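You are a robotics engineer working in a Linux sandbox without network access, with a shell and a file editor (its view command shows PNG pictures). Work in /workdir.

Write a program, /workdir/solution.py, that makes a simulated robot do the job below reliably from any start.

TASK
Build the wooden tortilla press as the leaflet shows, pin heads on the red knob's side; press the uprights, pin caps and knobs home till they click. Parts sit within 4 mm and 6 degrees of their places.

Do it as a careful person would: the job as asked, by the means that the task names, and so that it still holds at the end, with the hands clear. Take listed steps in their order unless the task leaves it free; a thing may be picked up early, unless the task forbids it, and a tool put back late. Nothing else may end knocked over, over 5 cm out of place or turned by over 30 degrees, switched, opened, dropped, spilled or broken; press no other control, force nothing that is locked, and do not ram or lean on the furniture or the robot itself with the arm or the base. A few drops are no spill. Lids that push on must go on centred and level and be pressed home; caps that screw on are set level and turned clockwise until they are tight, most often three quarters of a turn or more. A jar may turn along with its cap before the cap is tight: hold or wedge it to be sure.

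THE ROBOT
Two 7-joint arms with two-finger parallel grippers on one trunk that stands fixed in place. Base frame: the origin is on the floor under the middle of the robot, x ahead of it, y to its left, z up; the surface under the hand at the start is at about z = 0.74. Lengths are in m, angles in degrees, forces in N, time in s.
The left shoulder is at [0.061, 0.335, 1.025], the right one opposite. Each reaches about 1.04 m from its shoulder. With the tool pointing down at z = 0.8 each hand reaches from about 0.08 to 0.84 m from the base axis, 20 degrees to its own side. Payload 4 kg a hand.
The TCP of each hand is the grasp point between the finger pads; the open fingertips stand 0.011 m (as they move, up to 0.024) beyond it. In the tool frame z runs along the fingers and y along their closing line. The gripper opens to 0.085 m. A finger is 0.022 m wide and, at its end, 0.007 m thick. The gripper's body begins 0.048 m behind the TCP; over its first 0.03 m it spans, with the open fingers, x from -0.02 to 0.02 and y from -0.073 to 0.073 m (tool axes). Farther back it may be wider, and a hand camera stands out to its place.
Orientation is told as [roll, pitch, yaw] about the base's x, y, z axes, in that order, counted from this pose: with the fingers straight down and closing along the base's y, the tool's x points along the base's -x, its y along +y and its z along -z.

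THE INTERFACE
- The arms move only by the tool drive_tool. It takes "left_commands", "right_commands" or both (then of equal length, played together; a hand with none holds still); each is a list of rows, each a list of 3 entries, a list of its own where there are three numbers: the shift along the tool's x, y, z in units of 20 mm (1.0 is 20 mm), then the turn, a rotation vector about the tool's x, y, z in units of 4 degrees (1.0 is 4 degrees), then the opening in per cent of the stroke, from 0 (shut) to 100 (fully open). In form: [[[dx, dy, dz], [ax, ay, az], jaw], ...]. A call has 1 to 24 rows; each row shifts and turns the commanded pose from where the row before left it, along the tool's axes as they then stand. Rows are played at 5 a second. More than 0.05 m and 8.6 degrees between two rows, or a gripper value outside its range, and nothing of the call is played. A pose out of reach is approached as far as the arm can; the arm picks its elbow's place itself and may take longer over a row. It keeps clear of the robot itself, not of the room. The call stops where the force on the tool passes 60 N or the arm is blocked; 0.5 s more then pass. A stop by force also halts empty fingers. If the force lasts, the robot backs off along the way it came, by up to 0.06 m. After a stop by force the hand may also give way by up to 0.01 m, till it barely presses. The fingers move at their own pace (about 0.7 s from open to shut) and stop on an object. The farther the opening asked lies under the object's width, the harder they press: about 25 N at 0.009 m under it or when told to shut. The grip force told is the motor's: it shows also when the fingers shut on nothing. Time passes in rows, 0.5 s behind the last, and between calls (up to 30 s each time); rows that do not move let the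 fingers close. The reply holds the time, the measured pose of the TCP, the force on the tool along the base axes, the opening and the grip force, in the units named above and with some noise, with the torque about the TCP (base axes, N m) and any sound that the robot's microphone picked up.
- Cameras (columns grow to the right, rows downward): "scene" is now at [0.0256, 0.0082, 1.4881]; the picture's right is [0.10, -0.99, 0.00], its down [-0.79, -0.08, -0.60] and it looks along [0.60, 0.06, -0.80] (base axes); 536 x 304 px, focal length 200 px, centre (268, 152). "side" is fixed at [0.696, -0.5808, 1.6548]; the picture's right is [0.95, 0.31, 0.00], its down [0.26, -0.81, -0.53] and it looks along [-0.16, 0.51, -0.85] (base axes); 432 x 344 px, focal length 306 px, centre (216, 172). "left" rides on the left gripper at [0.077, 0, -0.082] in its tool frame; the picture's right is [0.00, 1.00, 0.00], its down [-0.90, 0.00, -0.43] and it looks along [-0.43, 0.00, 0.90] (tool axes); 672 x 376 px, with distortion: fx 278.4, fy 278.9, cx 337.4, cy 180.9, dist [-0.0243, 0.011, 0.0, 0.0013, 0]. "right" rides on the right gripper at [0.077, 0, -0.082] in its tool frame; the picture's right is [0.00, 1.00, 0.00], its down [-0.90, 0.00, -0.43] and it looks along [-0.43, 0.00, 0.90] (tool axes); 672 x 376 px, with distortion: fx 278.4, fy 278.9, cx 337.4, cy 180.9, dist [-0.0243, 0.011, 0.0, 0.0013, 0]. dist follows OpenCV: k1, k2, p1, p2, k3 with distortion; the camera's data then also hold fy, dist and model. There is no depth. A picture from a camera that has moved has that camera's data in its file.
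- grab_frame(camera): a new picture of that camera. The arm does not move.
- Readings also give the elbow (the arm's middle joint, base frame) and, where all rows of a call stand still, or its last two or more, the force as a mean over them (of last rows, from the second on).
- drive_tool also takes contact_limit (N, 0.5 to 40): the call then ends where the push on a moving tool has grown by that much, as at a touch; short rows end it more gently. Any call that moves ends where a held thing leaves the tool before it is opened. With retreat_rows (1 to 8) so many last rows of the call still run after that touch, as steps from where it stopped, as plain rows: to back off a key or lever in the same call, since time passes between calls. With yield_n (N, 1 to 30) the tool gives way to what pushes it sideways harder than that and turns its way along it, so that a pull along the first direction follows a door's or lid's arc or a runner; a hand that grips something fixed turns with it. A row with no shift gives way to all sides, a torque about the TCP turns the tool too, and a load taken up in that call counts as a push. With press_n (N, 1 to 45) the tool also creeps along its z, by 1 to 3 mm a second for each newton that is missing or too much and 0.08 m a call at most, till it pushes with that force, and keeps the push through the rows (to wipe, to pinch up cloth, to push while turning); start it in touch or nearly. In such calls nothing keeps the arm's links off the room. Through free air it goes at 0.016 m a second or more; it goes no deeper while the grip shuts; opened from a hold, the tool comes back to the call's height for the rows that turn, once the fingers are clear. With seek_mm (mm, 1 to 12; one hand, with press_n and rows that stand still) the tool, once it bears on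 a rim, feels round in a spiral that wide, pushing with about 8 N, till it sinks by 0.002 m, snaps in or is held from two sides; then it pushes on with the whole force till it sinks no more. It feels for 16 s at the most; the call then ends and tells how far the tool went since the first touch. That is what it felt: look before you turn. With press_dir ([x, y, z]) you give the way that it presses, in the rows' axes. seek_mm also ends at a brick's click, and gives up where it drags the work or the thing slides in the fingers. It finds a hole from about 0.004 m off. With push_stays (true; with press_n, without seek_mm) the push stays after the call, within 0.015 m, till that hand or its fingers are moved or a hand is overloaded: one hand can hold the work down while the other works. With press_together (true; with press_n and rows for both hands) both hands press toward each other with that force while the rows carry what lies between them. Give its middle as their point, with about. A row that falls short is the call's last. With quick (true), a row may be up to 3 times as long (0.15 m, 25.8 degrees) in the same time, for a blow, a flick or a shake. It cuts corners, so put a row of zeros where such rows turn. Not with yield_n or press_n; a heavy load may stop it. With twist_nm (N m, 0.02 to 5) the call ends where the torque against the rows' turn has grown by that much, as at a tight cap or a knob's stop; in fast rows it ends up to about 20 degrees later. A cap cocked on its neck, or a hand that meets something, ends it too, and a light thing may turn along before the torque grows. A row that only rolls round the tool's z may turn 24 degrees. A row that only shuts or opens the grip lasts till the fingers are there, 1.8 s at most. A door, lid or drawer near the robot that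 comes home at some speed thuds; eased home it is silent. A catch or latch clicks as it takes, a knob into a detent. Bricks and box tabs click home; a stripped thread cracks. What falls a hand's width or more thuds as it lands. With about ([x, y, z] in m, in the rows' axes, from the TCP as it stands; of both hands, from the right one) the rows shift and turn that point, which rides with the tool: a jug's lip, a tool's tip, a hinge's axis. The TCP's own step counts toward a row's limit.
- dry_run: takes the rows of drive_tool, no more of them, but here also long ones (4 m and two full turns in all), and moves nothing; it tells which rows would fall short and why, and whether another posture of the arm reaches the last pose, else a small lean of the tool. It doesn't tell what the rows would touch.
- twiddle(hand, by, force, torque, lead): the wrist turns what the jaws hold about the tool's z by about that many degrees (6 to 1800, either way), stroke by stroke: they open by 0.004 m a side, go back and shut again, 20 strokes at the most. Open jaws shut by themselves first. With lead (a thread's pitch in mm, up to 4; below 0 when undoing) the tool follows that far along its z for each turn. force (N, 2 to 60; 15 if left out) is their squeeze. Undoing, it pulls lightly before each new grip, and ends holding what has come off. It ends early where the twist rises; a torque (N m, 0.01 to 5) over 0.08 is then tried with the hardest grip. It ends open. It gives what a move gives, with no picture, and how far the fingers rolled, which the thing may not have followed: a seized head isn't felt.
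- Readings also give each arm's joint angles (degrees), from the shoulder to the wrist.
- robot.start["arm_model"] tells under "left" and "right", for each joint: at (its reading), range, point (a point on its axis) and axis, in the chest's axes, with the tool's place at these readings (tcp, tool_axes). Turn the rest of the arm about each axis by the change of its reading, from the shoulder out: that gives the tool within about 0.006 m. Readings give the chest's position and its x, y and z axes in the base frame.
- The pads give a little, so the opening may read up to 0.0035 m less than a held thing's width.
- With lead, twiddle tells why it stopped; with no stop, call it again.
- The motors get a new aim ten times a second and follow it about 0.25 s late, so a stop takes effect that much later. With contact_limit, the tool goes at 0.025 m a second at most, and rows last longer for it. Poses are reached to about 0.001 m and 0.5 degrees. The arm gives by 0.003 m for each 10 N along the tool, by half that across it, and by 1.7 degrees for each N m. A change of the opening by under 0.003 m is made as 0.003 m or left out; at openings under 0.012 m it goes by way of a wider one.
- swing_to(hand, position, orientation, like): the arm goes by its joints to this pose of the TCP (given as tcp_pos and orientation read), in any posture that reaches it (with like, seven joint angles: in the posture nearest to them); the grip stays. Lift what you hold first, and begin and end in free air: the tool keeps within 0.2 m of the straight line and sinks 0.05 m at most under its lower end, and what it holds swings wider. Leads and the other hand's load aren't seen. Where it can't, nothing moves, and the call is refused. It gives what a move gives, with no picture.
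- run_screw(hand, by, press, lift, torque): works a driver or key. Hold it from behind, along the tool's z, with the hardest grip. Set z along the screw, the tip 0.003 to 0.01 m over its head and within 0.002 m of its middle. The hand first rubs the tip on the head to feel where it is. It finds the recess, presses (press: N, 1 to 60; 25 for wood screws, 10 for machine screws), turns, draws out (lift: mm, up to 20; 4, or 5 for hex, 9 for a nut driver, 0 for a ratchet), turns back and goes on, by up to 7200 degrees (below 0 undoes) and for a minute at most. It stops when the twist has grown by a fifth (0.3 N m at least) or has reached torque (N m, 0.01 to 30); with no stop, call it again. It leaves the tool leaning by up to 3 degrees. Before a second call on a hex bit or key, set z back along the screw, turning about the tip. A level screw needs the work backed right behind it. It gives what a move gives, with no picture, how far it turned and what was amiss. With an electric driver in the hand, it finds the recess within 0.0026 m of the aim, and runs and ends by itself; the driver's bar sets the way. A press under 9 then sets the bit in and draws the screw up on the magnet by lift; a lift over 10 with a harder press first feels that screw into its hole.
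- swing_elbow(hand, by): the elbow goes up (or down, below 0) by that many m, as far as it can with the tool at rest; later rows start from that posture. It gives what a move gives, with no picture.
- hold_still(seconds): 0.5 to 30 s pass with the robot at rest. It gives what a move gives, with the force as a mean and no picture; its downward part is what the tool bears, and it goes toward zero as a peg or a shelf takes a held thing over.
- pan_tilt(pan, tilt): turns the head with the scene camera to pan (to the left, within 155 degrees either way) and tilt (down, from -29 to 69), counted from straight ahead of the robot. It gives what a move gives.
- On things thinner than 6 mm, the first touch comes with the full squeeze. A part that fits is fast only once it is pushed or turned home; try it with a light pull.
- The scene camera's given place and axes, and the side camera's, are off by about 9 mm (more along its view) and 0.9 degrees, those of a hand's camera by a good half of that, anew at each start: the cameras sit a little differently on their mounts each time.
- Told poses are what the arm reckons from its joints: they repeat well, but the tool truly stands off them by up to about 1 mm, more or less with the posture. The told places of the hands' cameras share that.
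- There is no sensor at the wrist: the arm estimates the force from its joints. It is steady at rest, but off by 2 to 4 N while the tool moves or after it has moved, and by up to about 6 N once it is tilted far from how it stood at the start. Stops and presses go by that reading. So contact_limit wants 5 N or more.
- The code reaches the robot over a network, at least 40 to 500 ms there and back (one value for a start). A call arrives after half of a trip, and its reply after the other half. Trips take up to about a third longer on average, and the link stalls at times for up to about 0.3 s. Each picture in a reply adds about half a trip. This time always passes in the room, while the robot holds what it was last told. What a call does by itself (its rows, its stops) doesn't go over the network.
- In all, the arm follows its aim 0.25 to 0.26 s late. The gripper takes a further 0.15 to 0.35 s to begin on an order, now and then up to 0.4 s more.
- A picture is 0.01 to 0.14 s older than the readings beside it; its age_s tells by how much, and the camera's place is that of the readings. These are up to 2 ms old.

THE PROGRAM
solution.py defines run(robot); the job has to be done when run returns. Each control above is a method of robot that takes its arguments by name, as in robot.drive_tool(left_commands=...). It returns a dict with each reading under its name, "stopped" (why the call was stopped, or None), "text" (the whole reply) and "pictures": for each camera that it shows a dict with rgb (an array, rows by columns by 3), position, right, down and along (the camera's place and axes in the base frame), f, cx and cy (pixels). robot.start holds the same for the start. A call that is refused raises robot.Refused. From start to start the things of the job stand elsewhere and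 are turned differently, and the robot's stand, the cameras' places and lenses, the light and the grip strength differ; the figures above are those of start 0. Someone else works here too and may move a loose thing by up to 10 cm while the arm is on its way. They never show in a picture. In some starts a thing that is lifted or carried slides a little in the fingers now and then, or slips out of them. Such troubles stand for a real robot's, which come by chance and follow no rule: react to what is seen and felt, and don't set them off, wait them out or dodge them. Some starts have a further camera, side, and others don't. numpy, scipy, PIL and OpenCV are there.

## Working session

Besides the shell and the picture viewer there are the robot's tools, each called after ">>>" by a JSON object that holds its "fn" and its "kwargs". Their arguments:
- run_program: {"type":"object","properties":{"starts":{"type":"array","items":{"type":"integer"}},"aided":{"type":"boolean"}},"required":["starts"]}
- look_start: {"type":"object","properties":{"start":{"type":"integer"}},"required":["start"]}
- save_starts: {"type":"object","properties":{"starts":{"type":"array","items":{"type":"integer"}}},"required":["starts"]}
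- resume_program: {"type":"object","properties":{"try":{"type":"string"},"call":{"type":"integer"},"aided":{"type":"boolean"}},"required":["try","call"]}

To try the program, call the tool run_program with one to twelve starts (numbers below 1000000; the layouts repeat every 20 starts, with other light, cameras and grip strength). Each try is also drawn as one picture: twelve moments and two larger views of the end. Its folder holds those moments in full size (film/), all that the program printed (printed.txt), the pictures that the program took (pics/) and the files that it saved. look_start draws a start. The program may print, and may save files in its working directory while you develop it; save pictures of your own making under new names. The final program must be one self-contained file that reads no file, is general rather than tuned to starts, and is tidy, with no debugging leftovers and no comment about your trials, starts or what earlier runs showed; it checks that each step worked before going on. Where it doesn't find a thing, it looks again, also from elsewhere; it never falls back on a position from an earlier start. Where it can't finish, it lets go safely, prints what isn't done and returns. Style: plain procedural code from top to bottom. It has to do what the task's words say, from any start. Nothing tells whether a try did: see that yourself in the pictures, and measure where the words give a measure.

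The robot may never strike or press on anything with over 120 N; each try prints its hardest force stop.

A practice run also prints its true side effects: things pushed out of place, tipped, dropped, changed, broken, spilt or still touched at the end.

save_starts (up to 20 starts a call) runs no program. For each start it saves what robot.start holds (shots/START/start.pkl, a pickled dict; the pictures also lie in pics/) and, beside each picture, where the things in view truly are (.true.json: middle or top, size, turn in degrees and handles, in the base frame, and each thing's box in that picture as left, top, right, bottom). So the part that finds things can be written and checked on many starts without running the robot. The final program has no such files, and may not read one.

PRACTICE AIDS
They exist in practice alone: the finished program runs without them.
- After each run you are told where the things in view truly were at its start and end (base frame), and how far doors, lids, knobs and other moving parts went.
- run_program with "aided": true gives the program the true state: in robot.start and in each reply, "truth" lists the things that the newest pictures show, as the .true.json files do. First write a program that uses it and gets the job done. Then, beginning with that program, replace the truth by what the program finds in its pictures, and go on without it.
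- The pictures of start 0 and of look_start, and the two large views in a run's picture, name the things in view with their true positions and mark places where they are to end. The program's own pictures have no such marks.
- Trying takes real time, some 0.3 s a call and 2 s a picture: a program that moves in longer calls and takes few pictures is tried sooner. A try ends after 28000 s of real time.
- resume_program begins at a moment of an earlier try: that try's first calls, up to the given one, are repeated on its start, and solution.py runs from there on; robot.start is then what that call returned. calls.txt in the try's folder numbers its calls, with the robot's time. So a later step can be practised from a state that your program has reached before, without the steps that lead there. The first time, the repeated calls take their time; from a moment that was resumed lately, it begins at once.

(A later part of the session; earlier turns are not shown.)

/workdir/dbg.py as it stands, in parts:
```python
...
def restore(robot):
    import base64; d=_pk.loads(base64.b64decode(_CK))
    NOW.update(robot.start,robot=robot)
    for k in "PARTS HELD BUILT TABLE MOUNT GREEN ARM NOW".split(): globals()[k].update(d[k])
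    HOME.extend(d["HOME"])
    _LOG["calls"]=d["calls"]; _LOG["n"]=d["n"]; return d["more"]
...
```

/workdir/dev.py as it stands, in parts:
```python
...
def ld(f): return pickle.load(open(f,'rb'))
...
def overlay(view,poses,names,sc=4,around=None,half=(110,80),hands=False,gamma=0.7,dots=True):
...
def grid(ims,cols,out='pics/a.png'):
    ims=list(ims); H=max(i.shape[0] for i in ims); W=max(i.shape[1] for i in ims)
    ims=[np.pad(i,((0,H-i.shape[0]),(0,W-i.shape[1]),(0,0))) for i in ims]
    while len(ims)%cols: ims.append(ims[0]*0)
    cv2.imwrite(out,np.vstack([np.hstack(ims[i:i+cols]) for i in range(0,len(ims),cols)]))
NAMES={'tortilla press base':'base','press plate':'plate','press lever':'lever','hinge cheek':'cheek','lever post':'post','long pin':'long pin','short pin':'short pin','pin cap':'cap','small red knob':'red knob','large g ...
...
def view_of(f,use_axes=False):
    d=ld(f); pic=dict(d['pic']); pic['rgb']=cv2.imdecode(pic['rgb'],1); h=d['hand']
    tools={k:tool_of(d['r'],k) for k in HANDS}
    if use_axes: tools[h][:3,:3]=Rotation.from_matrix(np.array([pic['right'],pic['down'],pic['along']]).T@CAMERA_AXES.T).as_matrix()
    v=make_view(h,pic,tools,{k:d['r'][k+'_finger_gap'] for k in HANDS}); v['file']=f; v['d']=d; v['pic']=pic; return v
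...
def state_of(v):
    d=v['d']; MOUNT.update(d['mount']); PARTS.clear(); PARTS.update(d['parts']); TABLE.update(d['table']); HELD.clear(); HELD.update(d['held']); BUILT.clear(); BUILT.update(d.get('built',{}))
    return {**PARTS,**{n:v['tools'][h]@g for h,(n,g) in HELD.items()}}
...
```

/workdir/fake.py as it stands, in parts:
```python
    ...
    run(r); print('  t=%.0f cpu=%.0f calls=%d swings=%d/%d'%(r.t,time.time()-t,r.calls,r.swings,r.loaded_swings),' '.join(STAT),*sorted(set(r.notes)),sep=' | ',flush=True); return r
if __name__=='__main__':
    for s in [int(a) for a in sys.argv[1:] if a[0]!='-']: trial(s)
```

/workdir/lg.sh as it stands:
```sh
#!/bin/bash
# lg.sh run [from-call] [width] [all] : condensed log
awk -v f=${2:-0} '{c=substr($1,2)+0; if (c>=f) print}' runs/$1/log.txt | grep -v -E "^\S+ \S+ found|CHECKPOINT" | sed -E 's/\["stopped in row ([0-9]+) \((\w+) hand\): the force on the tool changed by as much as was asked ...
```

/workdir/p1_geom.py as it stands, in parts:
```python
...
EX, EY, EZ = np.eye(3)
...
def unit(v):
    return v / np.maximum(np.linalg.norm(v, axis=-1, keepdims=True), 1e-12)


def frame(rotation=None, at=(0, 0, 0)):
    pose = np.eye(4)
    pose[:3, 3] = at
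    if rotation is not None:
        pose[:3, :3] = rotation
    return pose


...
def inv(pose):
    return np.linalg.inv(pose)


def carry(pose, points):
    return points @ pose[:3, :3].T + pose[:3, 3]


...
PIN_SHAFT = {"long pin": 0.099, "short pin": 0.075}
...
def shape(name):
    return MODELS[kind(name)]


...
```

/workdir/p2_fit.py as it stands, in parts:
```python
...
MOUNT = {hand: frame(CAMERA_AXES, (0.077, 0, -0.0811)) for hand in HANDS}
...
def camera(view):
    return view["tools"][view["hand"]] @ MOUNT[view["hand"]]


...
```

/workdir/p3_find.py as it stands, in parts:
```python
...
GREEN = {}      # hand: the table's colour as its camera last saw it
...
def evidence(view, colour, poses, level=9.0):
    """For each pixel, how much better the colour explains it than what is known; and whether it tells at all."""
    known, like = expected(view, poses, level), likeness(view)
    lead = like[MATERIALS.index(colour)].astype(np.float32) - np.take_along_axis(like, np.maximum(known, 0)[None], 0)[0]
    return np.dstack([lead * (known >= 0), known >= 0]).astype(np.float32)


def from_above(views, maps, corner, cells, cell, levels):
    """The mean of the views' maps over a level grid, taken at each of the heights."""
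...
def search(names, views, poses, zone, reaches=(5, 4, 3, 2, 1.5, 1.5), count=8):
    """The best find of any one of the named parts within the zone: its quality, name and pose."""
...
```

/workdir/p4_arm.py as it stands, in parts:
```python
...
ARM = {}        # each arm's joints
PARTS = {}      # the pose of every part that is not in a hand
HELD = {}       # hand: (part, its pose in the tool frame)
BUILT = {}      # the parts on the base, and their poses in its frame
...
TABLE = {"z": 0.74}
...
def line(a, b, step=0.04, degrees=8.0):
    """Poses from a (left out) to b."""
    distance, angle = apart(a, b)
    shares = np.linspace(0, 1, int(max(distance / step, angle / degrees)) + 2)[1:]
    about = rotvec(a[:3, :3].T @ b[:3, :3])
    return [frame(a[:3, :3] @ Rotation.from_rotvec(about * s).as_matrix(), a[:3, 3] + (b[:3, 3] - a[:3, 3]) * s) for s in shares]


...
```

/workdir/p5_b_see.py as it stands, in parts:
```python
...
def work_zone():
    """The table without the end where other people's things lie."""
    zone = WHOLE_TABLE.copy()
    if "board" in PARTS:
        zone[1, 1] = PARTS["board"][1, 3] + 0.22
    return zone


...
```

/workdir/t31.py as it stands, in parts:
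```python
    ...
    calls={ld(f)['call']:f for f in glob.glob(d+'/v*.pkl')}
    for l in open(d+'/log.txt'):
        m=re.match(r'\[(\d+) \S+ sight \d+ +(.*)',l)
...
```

>>> {"fn": "run_program", "kwargs": {"starts": [11,12,13,14,15,16], "aided": true}}

```text
start 11: the program ran to its end; ended at 737 s after 529 calls; force stops 0; side effects: press palm knob on the floor; picture: runs/022_start11/film.png
truly, at the start (base frame, m): tortilla press base middle [0.427, 0.109, 0.756], turned -91.0 degrees; long pin middle [0.42, -0.238, 0.802], turned -90.0 degrees; short pin middle [0.42, -0.295, 0.79], turned -90.0 degrees; press plate middle [0.43, 0.402, 0.769], turned -95.0 degrees; press lever middle [0.375, 0.296, 0.765], turned -90.0 degrees; hinge cheek middle [0.495, -0.125, 0.778], turned -90.0 degrees; hinge cheek middle [0.52, -0.06, 0.749], turned -163.0 degrees; lever post middle [0.565, -0.112, 0.749], turned -71.0 degrees; lever post middle [0.575, -0.299, 0.749], turned 33.0 degrees; pin cap middle [0.42, -0.182, 0.776], turned -90.0 degrees; pin cap middle [0.42, -0.125, 0.776], turned -90.0 degrees; small red knob middle [0.355, -0.155, 0.782], turned -90.0 degrees; large green knob middle [0.355, -0.26, 0.786], turned -90.0 degrees; socket block middle [0.425, -0.21, 0.754], turned -90.0 degrees; parts board middle [0.427, 0.367, 0.743], turned -95.0 degrees; leaflet middle [0.784, 0.09, 0.873], turned -98.0 degrees
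truly, at the end (base frame, m): tortilla press base middle [0.427, 0.109, 0.756], turned -91.0 degrees; long pin middle [0.431, -0.06, 0.763], turned -77.0 degrees; short pin middle [0.481, -0.006, 0.748], turned -54.0 degrees; press plate middle [0.444, 0.368, 0.769], turned -99.0 degrees; press lever middle [0.368, 0.26, 0.765], turned -110.0 degrees; hinge cheek middle [0.495, -0.126, 0.778], turned -90.0 degrees; hinge cheek middle [0.535, -0.051, 0.751], turned -169.0 degrees; lever post middle [0.489, -0.046, 0.755], turned 149.0 degrees; lever post middle [0.607, -0.187, 0.749], turned -6.0 degrees; pin cap middle [0.42, -0.182, 0.776], turned -90.0 degrees; pin cap middle [0.356, -0.164, 0.776], turned -88.0 degrees; small red knob middle [0.38, -0.048, 0.754], turned -90.0 degrees; large green knob middle [0.263, 0.041, 0.018], turned 46.0 degrees; parts board middle [0.427, 0.367, 0.743], turned -95.0 degrees; mill spindle middle [0.545, 0.648, 0.838], turned -90.0 degrees; spindle block middle [0.545, 0.67, 0.758], turned -90.0 degrees

start 12: the program ran to its end; ended at 904 s after 527 calls; force stops 0; side effects: none; picture: runs/022_start12/film.png
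truly, at the start (base frame, m): tortilla press base middle [0.579, 0.099, 0.756], turned -92.0 degrees; long pin middle [0.52, -0.238, 0.802], turned -90.0 degrees; short pin middle [0.52, -0.295, 0.79], turned -90.0 degrees; press plate middle [0.523, 0.414, 0.769], turned -84.0 degrees; press lever middle [0.535, 0.274, 0.765], turned -84.0 degrees; hinge cheek middle [0.595, -0.125, 0.778], turned -90.0 degrees; hinge cheek middle [0.67, -0.257, 0.749], turned -43.0 degrees; lever post middle [0.588, -0.055, 0.749], turned -19.0 degrees; lever post middle [0.595, -0.295, 0.798], turned -90.0 degrees; pin cap middle [0.52, -0.182, 0.776], turned -90.0 degrees; pin cap middle [0.52, -0.125, 0.776], turned -90.0 degrees; small red knob middle [0.455, -0.155, 0.782], turned -90.0 degrees; large green knob middle [0.455, -0.26, 0.786], turned -90.0 degrees; socket block middle [0.525, -0.21, 0.754], turned -90.0 degrees; parts board middle [0.526, 0.379, 0.743], turned -84.0 degrees
truly, at the end (base frame, m): tortilla press base middle [0.579, 0.099, 0.756], turned -92.0 degrees; long pin middle [0.658, -0.054, 0.748], turned 23.0 degrees; short pin middle [0.59, -0.036, 0.763], turned 11.0 degrees; press plate middle [0.525, 0.325, 0.787], turned -84.0 degrees; press lever middle [0.536, 0.272, 0.765], turned -84.0 degrees; hinge cheek middle [0.595, -0.125, 0.778], turned -90.0 degrees; hinge cheek middle [0.67, -0.257, 0.749], turned -43.0 degrees; lever post middle [0.584, -0.043, 0.749], turned -32.0 degrees; lever post middle [0.737, -0.087, 0.758], turned -42.0 degrees; pin cap middle [0.568, 0.046, 0.78], turned -105.0 degrees; pin cap middle [0.493, -0.006, 0.751], turned -158.0 degrees; small red knob middle [0.549, -0.078, 0.754], turned 144.0 degrees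; large green knob middle [0.455, -0.261, 0.786], turned -90.0 degrees; parts board middle [0.526, 0.379, 0.743], turned -84.0 degrees; mill spindle middle [0.645, 0.648, 0.838], turned -90.0 degrees; spindle block middle [0.645, 0.67, 0.758], turned -90.0 degrees

start 13: the program ran to its end; ended at 879 s after 592 calls; force stops 0; side effects: none; picture: runs/022_start13/film.png
truly, at the start (base frame, m): tortilla press base middle [0.48, -0.012, 0.756], turned -88.0 degrees; long pin middle [0.47, -0.338, 0.802], turned -90.0 degrees; short pin middle [0.47, -0.395, 0.79], turned -90.0 degrees; press plate middle [0.48, 0.308, 0.769], turned -81.0 degrees; press lever middle [0.455, 0.144, 0.765], turned -76.0 degrees; hinge cheek middle [0.608, -0.351, 0.749], turned 131.0 degrees; hinge cheek middle [0.628, -0.236, 0.749], turned 117.0 degrees; lever post middle [0.574, -0.166, 0.749], turned 150.0 degrees; lever post middle [0.641, -0.405, 0.749], turned -3.0 degrees; pin cap middle [0.47, -0.282, 0.776], turned -90.0 degrees; pin cap middle [0.47, -0.225, 0.776], turned -90.0 degrees; small red knob middle [0.405, -0.255, 0.782], turned -90.0 degrees; large green knob middle [0.405, -0.36, 0.786], turned -90.0 degrees; socket block middle [0.475, -0.31, 0.754], turned -90.0 degrees; parts board middle [0.472, 0.272, 0.743], turned -77.0 degrees; leaflet middle [0.797, 0.079, 0.873], turned -88.0 degrees
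truly, at the end (base frame, m): tortilla press base middle [0.48, -0.012, 0.756], turned -88.0 degrees; long pin middle [0.68, -0.216, 0.748], turned 82.0 degrees; short pin middle [0.47, -0.395, 0.79], turned -90.0 degrees; press plate middle [0.482, 0.293, 0.769], turned -80.0 degrees; press lever middle [0.455, 0.144, 0.765], turned -76.0 degrees; hinge cheek middle [0.608, -0.351, 0.749], turned 131.0 degrees; hinge cheek middle [0.638, -0.257, 0.749], turned 107.0 degrees; lever post middle [0.576, -0.145, 0.749], turned 126.0 degrees; lever post middle [0.641, -0.188, 0.758], turned 100.0 degrees; pin cap middle [0.425, -0.143, 0.748], turned 161.0 degrees; pin cap middle [0.527, -0.13, 0.751], turned -81.0 degrees; small red knob middle [0.461, -0.179, 0.754], turned -83.0 degrees; large green knob middle [0.407, -0.345, 0.786], turned -101.0 degrees; parts board middle [0.472, 0.272, 0.743], turned -77.0 degrees; mill spindle middle [0.595, 0.548, 0.838], turned -90.0 degrees; spindle block middle [0.595, 0.57, 0.758], turned -90.0 degrees

start 14: the program ran to its end; ended at 872 s after 587 calls; force stops 0; side effects: none; picture: runs/022_start14/film.png
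truly, at the start (base frame, m): tortilla press base middle [0.457, -0.085, 0.756], turned -106.0 degrees; long pin middle [0.47, -0.388, 0.802], turned -90.0 degrees; short pin middle [0.47, -0.445, 0.79], turned -90.0 degrees; press plate middle [0.488, 0.231, 0.769], turned -92.0 degrees; press lever middle [0.482, 0.091, 0.765], turned -92.0 degrees; hinge cheek middle [0.61, -0.362, 0.749], turned -55.0 degrees; hinge cheek middle [0.607, -0.423, 0.749], turned -129.0 degrees; lever post middle [0.618, -0.278, 0.749], turned -53.0 degrees; lever post middle [0.545, -0.445, 0.798], turned -90.0 degrees; pin cap middle [0.47, -0.332, 0.776], turned -90.0 degrees; pin cap middle [0.47, -0.275, 0.776], turned -90.0 degrees; small red knob middle [0.405, -0.305, 0.782], turned -90.0 degrees; large green knob middle [0.405, -0.41, 0.786], turned -90.0 degrees; socket block middle [0.475, -0.36, 0.754], turned -90.0 degrees; leaflet middle [0.792, 0.02, 0.873], turned -99.0 degrees; parts board middle [0.487, 0.196, 0.743], turned -92.0 degrees
truly, at the end (base frame, m): tortilla press base middle [0.457, -0.085, 0.756], turned -106.0 degrees; long pin middle [0.491, -0.328, 0.776], turned -78.0 degrees; short pin middle [0.494, -0.273, 0.776], turned -58.0 degrees; press plate middle [0.488, 0.231, 0.769], turned -92.0 degrees; press lever middle [0.522, 0.058, 0.758], turned -92.0 degrees; hinge cheek middle [0.61, -0.362, 0.749], turned -55.0 degrees; hinge cheek middle [0.607, -0.423, 0.749], turned -129.0 degrees; lever post middle [0.646, -0.258, 0.749], turned -82.0 degrees; lever post middle [0.442, -0.21, 0.749], turned -7.0 degrees; pin cap middle [0.47, -0.332, 0.776], turned -90.0 degrees; pin cap middle [0.477, -0.258, 0.776], turned -94.0 degrees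; small red knob middle [0.373, -0.179, 0.754], turned -73.0 degrees; large green knob middle [0.429, -0.38, 0.785], turned -90.0 degrees; parts board middle [0.487, 0.196, 0.743], turned -92.0 degrees; leaflet middle [0.792, 0.02, 0.873], turned -99.0 degrees; mill spindle middle [0.595, 0.498, 0.838], turned -90.0 degrees

start 15: the program ran to its end; ended at 779 s after 541 calls; force stops 0; side effects: none; picture: runs/022_start15/film.png
truly, at the start (base frame, m): tortilla press base middle [0.559, -0.009, 0.756], turned -93.0 degrees; long pin middle [0.57, -0.338, 0.802], turned -90.0 degrees; short pin middle [0.57, -0.395, 0.79], turned -90.0 degrees; press plate middle [0.506, 0.296, 0.769], turned -84.0 degrees; press lever middle [0.574, 0.165, 0.765], turned -90.0 degrees; hinge cheek middle [0.719, -0.242, 0.749], turned -152.0 degrees; hinge cheek middle [0.645, -0.282, 0.778], turned -90.0 degrees; lever post middle [0.654, -0.152, 0.749], turned -10.0 degrees; lever post middle [0.718, -0.408, 0.749], turned -100.0 degrees; pin cap middle [0.57, -0.282, 0.776], turned -90.0 degrees; pin cap middle [0.57, -0.225, 0.776], turned -90.0 degrees; small red knob middle [0.505, -0.255, 0.782], turned -90.0 degrees; large green knob middle [0.505, -0.36, 0.786], turned -90.0 degrees; socket block middle [0.575, -0.31, 0.754], turned -90.0 degrees; parts board middle [0.575, 0.27, 0.743], turned -90.0 degrees
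truly, at the end (base frame, m): tortilla press base middle [0.559, -0.009, 0.756], turned -93.0 degrees; long pin middle [0.57, -0.338, 0.802], turned -90.0 degrees; short pin middle [0.566, -0.39, 0.776], turned -137.0 degrees; press plate middle [0.506, 0.296, 0.769], turned -84.0 degrees; press lever middle [0.577, 0.144, 0.765], turned -90.0 degrees; hinge cheek middle [0.719, -0.242, 0.749], turned -152.0 degrees; hinge cheek middle [0.645, -0.282, 0.778], turned -90.0 degrees; lever post middle [0.597, -0.124, 0.749], turned -14.0 degrees; lever post middle [0.742, -0.353, 0.749], turned 81.0 degrees; pin cap middle [0.533, -0.209, 0.779], turned -55.0 degrees; pin cap middle [0.546, -0.161, 0.748], turned 111.0 degrees; small red knob middle [0.381, -0.183, 0.754], turned -108.0 degrees; large green knob middle [0.421, -0.325, 0.758], turned -179.0 degrees; parts board middle [0.575, 0.27, 0.743], turned -90.0 degrees; mill spindle middle [0.695, 0.548, 0.838], turned -90.0 degrees; leaflet middle [0.894, 0.021, 0.873], turned -97.0 degrees

start 16: the program ran to its end; ended at 794 s after 569 calls; force stops 0; side effects: press lift knob on the floor; picture: runs/022_start16/film.png
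truly, at the start (base frame, m): tortilla press base middle [0.624, 0.0, 0.756], turned -100.0 degrees; long pin middle [0.562, -0.348, 0.802], turned -94.0 degrees; short pin middle [0.558, -0.404, 0.79], turned -94.0 degrees; press plate middle [0.583, 0.324, 0.769], turned -2.0 degrees; press lever middle [0.59, 0.179, 0.765], turned -83.0 degrees; hinge cheek middle [0.729, -0.179, 0.749], turned -121.0 degrees; hinge cheek middle [0.705, -0.391, 0.749], turned -148.0 degrees; lever post middle [0.669, -0.163, 0.749], turned -170.0 degrees; lever post middle [0.633, -0.41, 0.798], turned -94.0 degrees; pin cap middle [0.566, -0.292, 0.776], turned -94.0 degrees; pin cap middle [0.571, -0.235, 0.776], turned -94.0 degrees; small red knob middle [0.504, -0.26, 0.782], turned -94.0 degrees; large green knob middle [0.496, -0.365, 0.786], turned -94.0 degrees; socket block middle [0.569, -0.32, 0.754], turned -94.0 degrees; parts board middle [0.579, 0.284, 0.743], turned -83.0 degrees
truly, at the end (base frame, m): tortilla press base middle [0.624, 0.0, 0.756], turned -100.0 degrees; long pin middle [0.611, -0.262, 0.776], turned -170.0 degrees; short pin middle [0.791, -0.229, 0.748], turned -95.0 degrees; press plate middle [0.583, 0.324, 0.769], turned -2.0 degrees; press lever middle [0.62, 0.191, 0.758], turned -174.0 degrees; hinge cheek middle [0.73, -0.18, 0.749], turned -123.0 degrees; hinge cheek middle [0.705, -0.391, 0.749], turned -148.0 degrees; lever post middle [0.676, -0.155, 0.749], turned -7.0 degrees; lever post middle [0.633, -0.41, 0.798], turned -94.0 degrees; pin cap middle [0.566, -0.26, 0.776], turned -83.0 degrees; pin cap middle [0.613, -0.135, 0.748], turned -81.0 degrees; small red knob middle [0.248, -0.405, 0.013], turned -123.0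 degrees; large green knob middle [0.519, -0.284, 0.786], turned -91.0 degrees; parts board middle [0.579, 0.284, 0.743], turned -83.0 degrees; mill spindle middle [0.695, 0.548, 0.838], turned -90.0 degrees; spindle block middle [0.695, 0.57, 0.758], turned -90.0 degrees
```

```bash
cd /workdir && cat > drops.py <<'EOF'
exec(open('dev.py').read())
import re
def events(run):
    d='runs/'+run; at={}
    for l in open(d+'/log.txt'):
        m=re.search(r' AT (.*) \[(.*)\]',l)
        if m: at[m[1].replace(' ','')]=(m[1],np.array(m[2].split(),float))
    E={}
    for f in sorted(glob.glob(d+'/v*_[sc].pkl')):
        _,h,k,n,t=f.split('/')[-1][:-4].split('_'); E.setdefault((int(k),n),{'s':[],'c':[]})[t].append(f)
    out=[]
    for (k,n),e in sorted(E.items()):
        T={}
        for f in e['s']+e['c']:
            for t in ld(f)['r']['truth']:
                if t['name'] in NAMES: T[t['name'],tuple(np.round(t['centre'],2))]=t
        e.update(k=k,tag=n,truth=list(T.values()),name=at.get(n,(None,))[0],at=at.get(n,(None,None))[1]); out.append(e)
    return out
def start_of(run):
    d=ld(glob.glob('runs/%s/ck*.pkl'%run)[0])
    for k in "PARTS HELD BUILT TABLE MOUNT GREEN ARM".split(): globals()[k].clear(); globals()[k].update(d[k])
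RUNS=['022_start%d'%s for s in range(11,17)]
if __name__=='__main__' and sys.argv[0]=='drops.py':
    ims=[]
    for run in RUNS:
        start_of(run)
        for e in events(run):
            if not e['c']: continue
            v=view_of(e['c'][0],True); big=e['k']==7; h=170 if big else 85 if 'pin' in e['tag'] or 'post' in e['tag'] else 42.5
            im=overlay(v,{},[],sc=85/h,around=e['at'],half=(int(h),int(h)))
            t=min(e['truth'],key=lambda t:np.linalg.norm(e['at']-t['centre']))
            cv2.putText(im,'%s.%d t%d'%(run[-2:],e['k'],t['tilt']),(2,12),0,0.45,(255,0,255),1); ims.append(im)
    grid(ims,8)
EOF
python3 drops.py
```

```text
(no output)
```

View /workdir/pics/a.png

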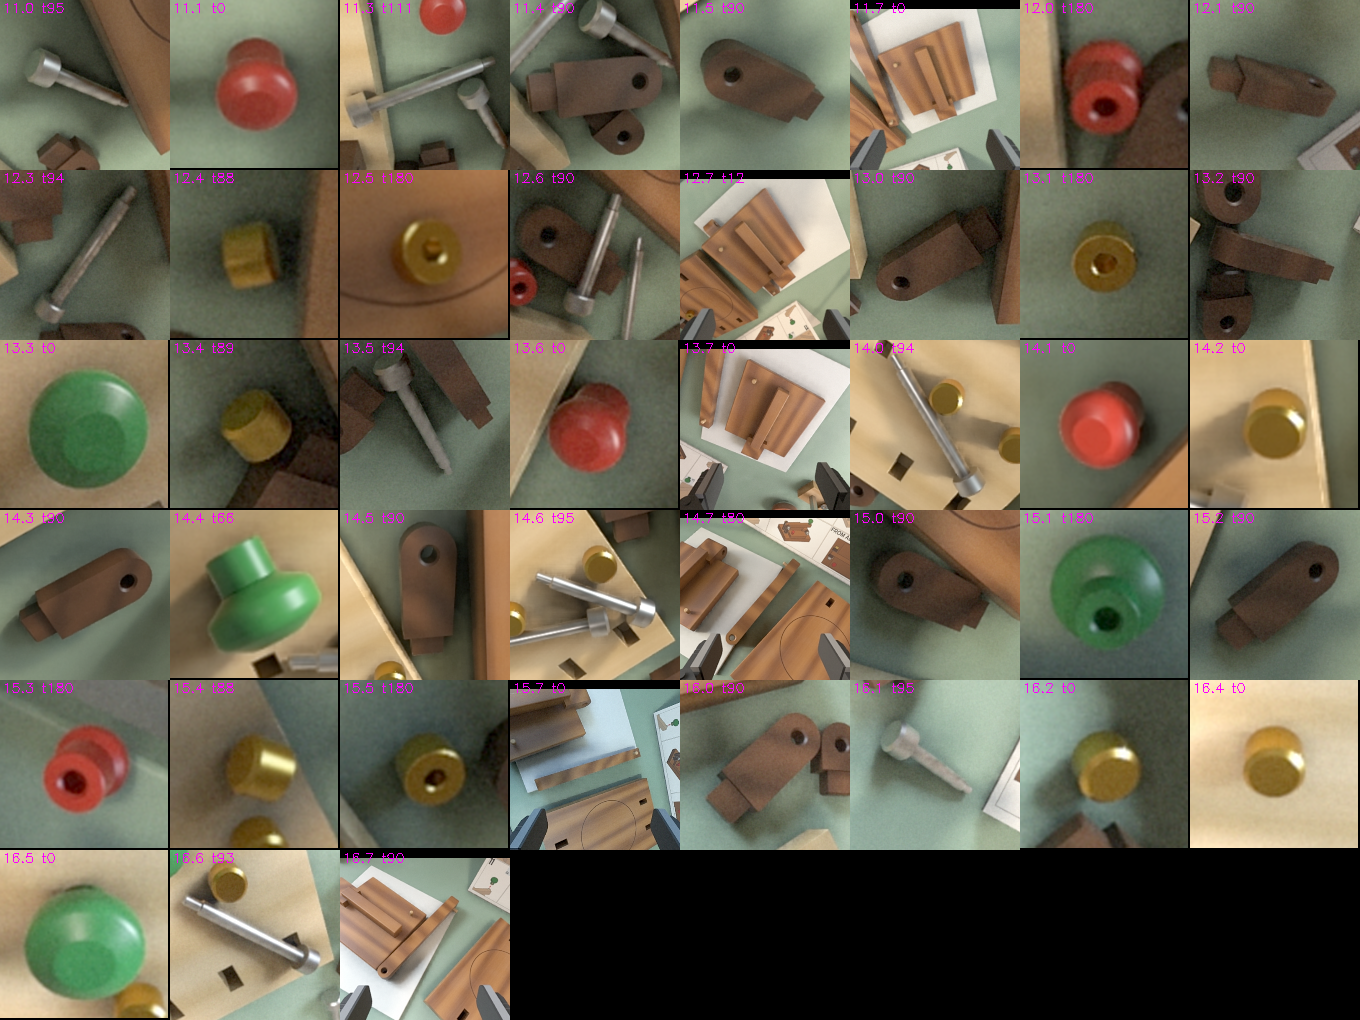

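```bash
cd /workdir && cat > t34.py <<'EOF'
exec(open('drops.py').read())
ims=[]
for run,k in (('022_start11',0),('022_start14',0),('022_start16',1),('022_start12',3),('022_start15',6),('022_start13',5)):
    start_of(run); e=[e for e in events(run) if e['k']==k][0]; vs=[view_of(f,True) for f in e['s']]
    W={n:p for n,p in PARTS.items() if n.replace(' ','')!=e['tag']}
    maps=[evidence(v,'steel',W) for v in vs]; zone=work_zone(); zone[0]=(0.25,-0.6); zone[1]=(0.95,0.55); cells=np.ceil((zone[1]-zone[0])/0.0025).astype(int)
    lead=np.max([from_above(vs,maps,zone[0],cells,0.0025,[TABLE['z']+z]) for z in (0.008,0.036)],axis=0)
    im=np.dstack([np.clip(-lead,0,1)*90,np.clip(lead*2,0,1)*255,np.clip(lead*2,0,1)*255]).astype(np.uint8)[::-1,::-1].copy(); ims.append(im)
grid(ims,3)
EOF
python3 t34.py
```

```text
Traceback (most recent call last):
  File "/workdir/t34.py", line 4, in <module>
    start_of(run); e=[e for e in events(run) if e['k']==k][0]; vs=[view_of(f,True) for f in e['s']]
                     ~~~~~~~~~~~~~~~~~~~~~~~~~~~~~~~~~~~~~^^^
IndexError: list index out of range
```

```bash
cd /workdir && sed -i "s/('022_start15',6)/('022_start16',6)/" t34.py && python3 t34.py
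```

```text
(no output)
```

View /workdir/pics/a.png

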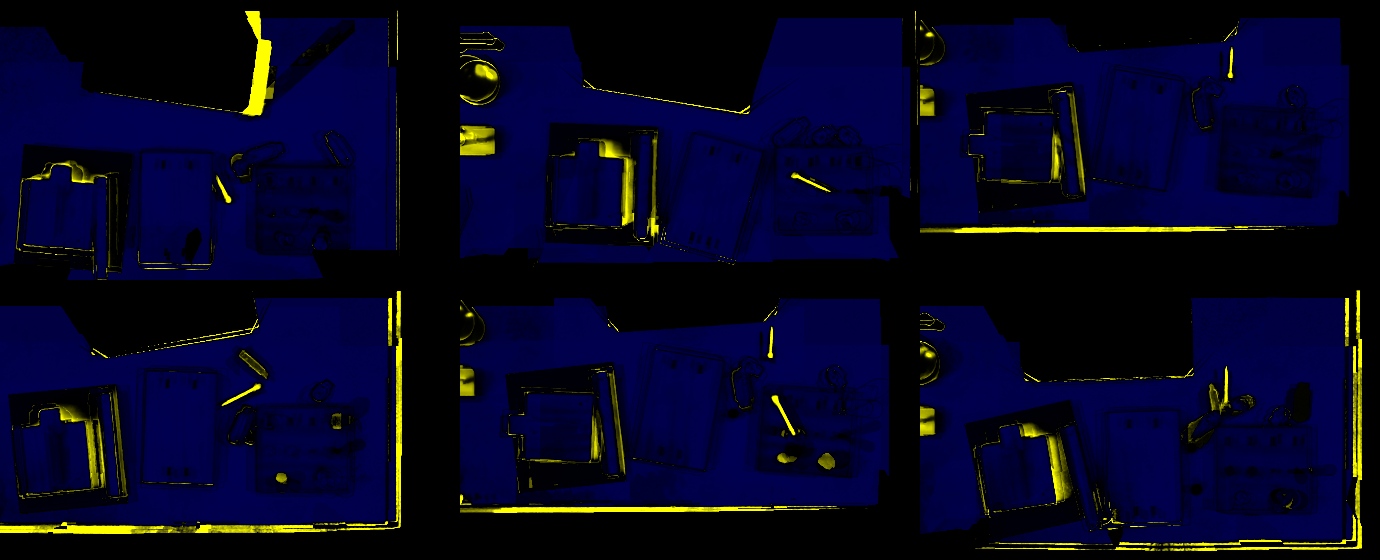

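```bash
cd /workdir && ./lg.sh 021_start10 462 170 1 | head -14; cat > t35.py <<'EOF'
exec(open('drops.py').read())
for run in RUNS+['021_start%d'%s for s in (7,8,9,10)]+['020_start%d'%s for s in (1,3,5,6)]:
    fs=sorted(glob.glob('runs/%s/v*.pkl'%run)); P=ld(fs[15])['parts']
    t=[t for f in fs[:60] for t in ld(f)['r']['truth'] if t['name']=='leaflet'][:1]
    if t and 'leaflet' in P: L=P['leaflet']; print(run,((carry(L,shape('leaflet')['middle'])-t[0]['centre'])*1000).round(),round(np.degrees(np.arctan2(L[1,0],L[0,0]))-t[0]['yaw']),end=' | ')
ims=[]
def ortho(v,P,half,sc=8000):
    # picture resampled on the plane z=0 of P
    lens=v['lens']@(inv(camera(v))@P)[:3]; w=lens@np.array([[1/sc,0,-half[0]],[0,1/sc,-half[1]],[0,0,0],[0,0,1]])
    im=cv2.warpPerspective(v['rgb'],w,(int(2*half[0]*sc),int(2*half[1]*sc)),flags=cv2.INTER_CUBIC|cv2.WARP_INVERSE_MAP)
    im=(255*(np.clip(im[:,:,::-1],0,255)/255.)**0.7).astype(np.uint8).copy()
    for k in range(-12,13): 
        cv2.line(im,(int((half[0]+k*.005)*sc),0),(int((half[0]+k*.005)*sc),8+8*(k==0)),(255,0,255),1); cv2.line(im,(0,int((half[1]+k*.005)*sc)),(8+8*(k==0),int((half[1]+k*.005)*sc)),(255,0,255),1)
    return im
for run,k in (('022_start13',1),('022_start15',3),('022_start15',1)):
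    start_of(run); e=[e for e in events(run) if e['k']==k][0]; v=view_of(e['c'][0],True)
    ims.append(ortho(v,frame(at=e['at']+EZ*shape(e['name'])['size'][2]/2),(.02,.016)))
for run,n in (('020_start5','long pin'),('020_start5','short pin'),('020_start3','long pin')):
    for f in sorted(glob.glob('runs/%s/v*.pkl'%run)):
        H=ld(f)['held']
        if any(x[0]==n for x in H.values()):
            v=view_of(f,True); W=state_of(v); tip=carry(W[n],-EZ*PIN_SHAFT[n]); z=unit(camera(v)[:3,3]-tip); x=W[n][:3,2]; z=unit(z-x*(z@x))
            ims.append(ortho(v,frame(np.column_stack([x,np.cross(z,x),z]),tip),(.027,.012))); break
grid(ims,3)
EOF
python3 t35.py
```

```text
[466 765s/85] confirm cap 2 0.6967 [0.2 0.1]
[466 765s/85] sight 76 cap 2 err [0.3 -0. -0.1] tilt 0/0 
[472 776s/85] shut 0.0216 32.8 [2. -0.9 0.4]
[475 778s/85] grip cap 2 0.014 [0.1 0. 0.1] [-0. 0. 0.]
[475 778s/86] grip again cap 2 0.4757 [-4.9 -0. 5.3] [-0. 3. 0.] 2.669
[475 778s/86] TROUBLE the part isn't seen in the fingers
[483 790s/89] confirm base 0.7243 [1.5 0. ]
[483 790s/89] confirm block 0.9413 [0.2 0.1]
[483 790s/89] confirm board 0.0 [0. 0.]
[483 790s/89] confirm lever 0.0 [0. 0.]
[483 790s/89] confirm post 1 0.7297 [0.9 1.1]
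[483 790s/89] confirm post 2 0.7616 [0.5 0.7]
[483 790s/89] confirm cap 1 0.0 [0. 0.]
[483 790s/89] confirm green knob 0.5652 [0.3 0.1]
022_start11 [ 7. 35. -0.] 0 | 022_start12 [ 3.  1. -0.] 0 | 022_start13 [ 4. -1. -0.] 0 | 022_start14 [ 3. -1. -0.] 0 | 022_start15 [ 4. -0. -0.] 0 | 022_start16 [ 4.  1. -0.] 0 | 021_start7 [ 3.  0. -0.] 0 | 021_start8 [ 4.  1. -0.] 0 | 021_start9 [ 3.  1. -0.] 0 | 021_start10 [ 3.  1. -0.] 1 | 020_start1 [ 4.  2. -0.] 0 | 020_start3 [ 4.  1. -0.] 1 | 020_start5 [ 3. -0. -0.] 1 | 020_start6 [ 5. -3. -0.] 1 | 
```

```bash
cd /workdir && wc -l p*.py dbg.py && cat t35.py && cat build.sh
```

```text
   245 p1_geom.py
   159 p2_fit.py
   228 p3_find.py
   461 p4_arm.py
   254 p5_a_plan.py
   167 p5_b_see.py
   569 p5_c_task.py
    78 dbg.py
  2161 total
exec(open('drops.py').read())
for run in RUNS+['021_start%d'%s for s in (7,8,9,10)]+['020_start%d'%s for s in (1,3,5,6)]:
    fs=sorted(glob.glob('runs/%s/v*.pkl'%run)); P=ld(fs[15])['parts']
    t=[t for f in fs[:60] for t in ld(f)['r']['truth'] if t['name']=='leaflet'][:1]
    if t and 'leaflet' in P: L=P['leaflet']; print(run,((carry(L,shape('leaflet')['middle'])-t[0]['centre'])*1000).round(),round(np.degrees(np.arctan2(L[1,0],L[0,0]))-t[0]['yaw']),end=' | ')
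ims=[]
def ortho(v,P,half,sc=8000):
    # picture resampled on the plane z=0 of P
    lens=v['lens']@(inv(camera(v))@P)[:3]; w=lens@np.array([[1/sc,0,-half[0]],[0,1/sc,-half[1]],[0,0,0],[0,0,1]])
    im=cv2.warpPerspective(v['rgb'],w,(int(2*half[0]*sc),int(2*half[1]*sc)),flags=cv2.INTER_CUBIC|cv2.WARP_INVERSE_MAP)
    im=(255*(np.clip(im[:,:,::-1],0,255)/255.)**0.7).astype(np.uint8).copy()
    for k in range(-12,13): 
        cv2.line(im,(int((half[0]+k*.005)*sc),0),(int((half[0]+k*.005)*sc),8+8*(k==0)),(255,0,255),1); cv2.line(im,(0,int((half[1]+k*.005)*sc)),(8+8*(k==0),int((half[1]+k*.005)*sc)),(255,0,255),1)
    return im
for run,k in (('022_start13',1),('022_start15',3),('022_start15',1)):
    start_of(run); e=[e for e in events(run) if e['k']==k][0]; v=view_of(e['c'][0],True)
    ims.append(ortho(v,frame(at=e['at']+EZ*shape(e['name'])['size'][2]/2),(.02,.016)))
for run,n in (('020_start5','long pin'),('020_start5','short pin'),('020_start3','long pin')):
    for f in sorted(glob.glob('runs/%s/v*.pkl'%run)):
        H=ld(f)['held']
        if any(x[0]==n for x in H.values()):
            v=view_of(f,True); W=state_of(v); tip=carry(W[n],-EZ*PIN_SHAFT[n]); z=unit(camera(v)[:3,3]-tip); x=W[n][:3,2]; z=unit(z-x*(z@x))
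            ims.append(ortho(v,frame(np.column_stack([x,np.cross(z,x),z]),tip),(.027,.012))); break
grid(ims,3)
#!/bin/bash
# dev build: parts + dbg + given main [+ checkpoint file]
cat p1_geom.py p2_fit.py p3_find.py p4_arm.py p5_*.py dbg.py ${1:-main.py} > solution.py
if [ -n "$2" ]; then echo "_CK='$(base64 -w0 $2)'" >> solution.py; fi
python3 -c "import ast;ast.parse(open('solution.py').read())" && wc -l solution.py
```

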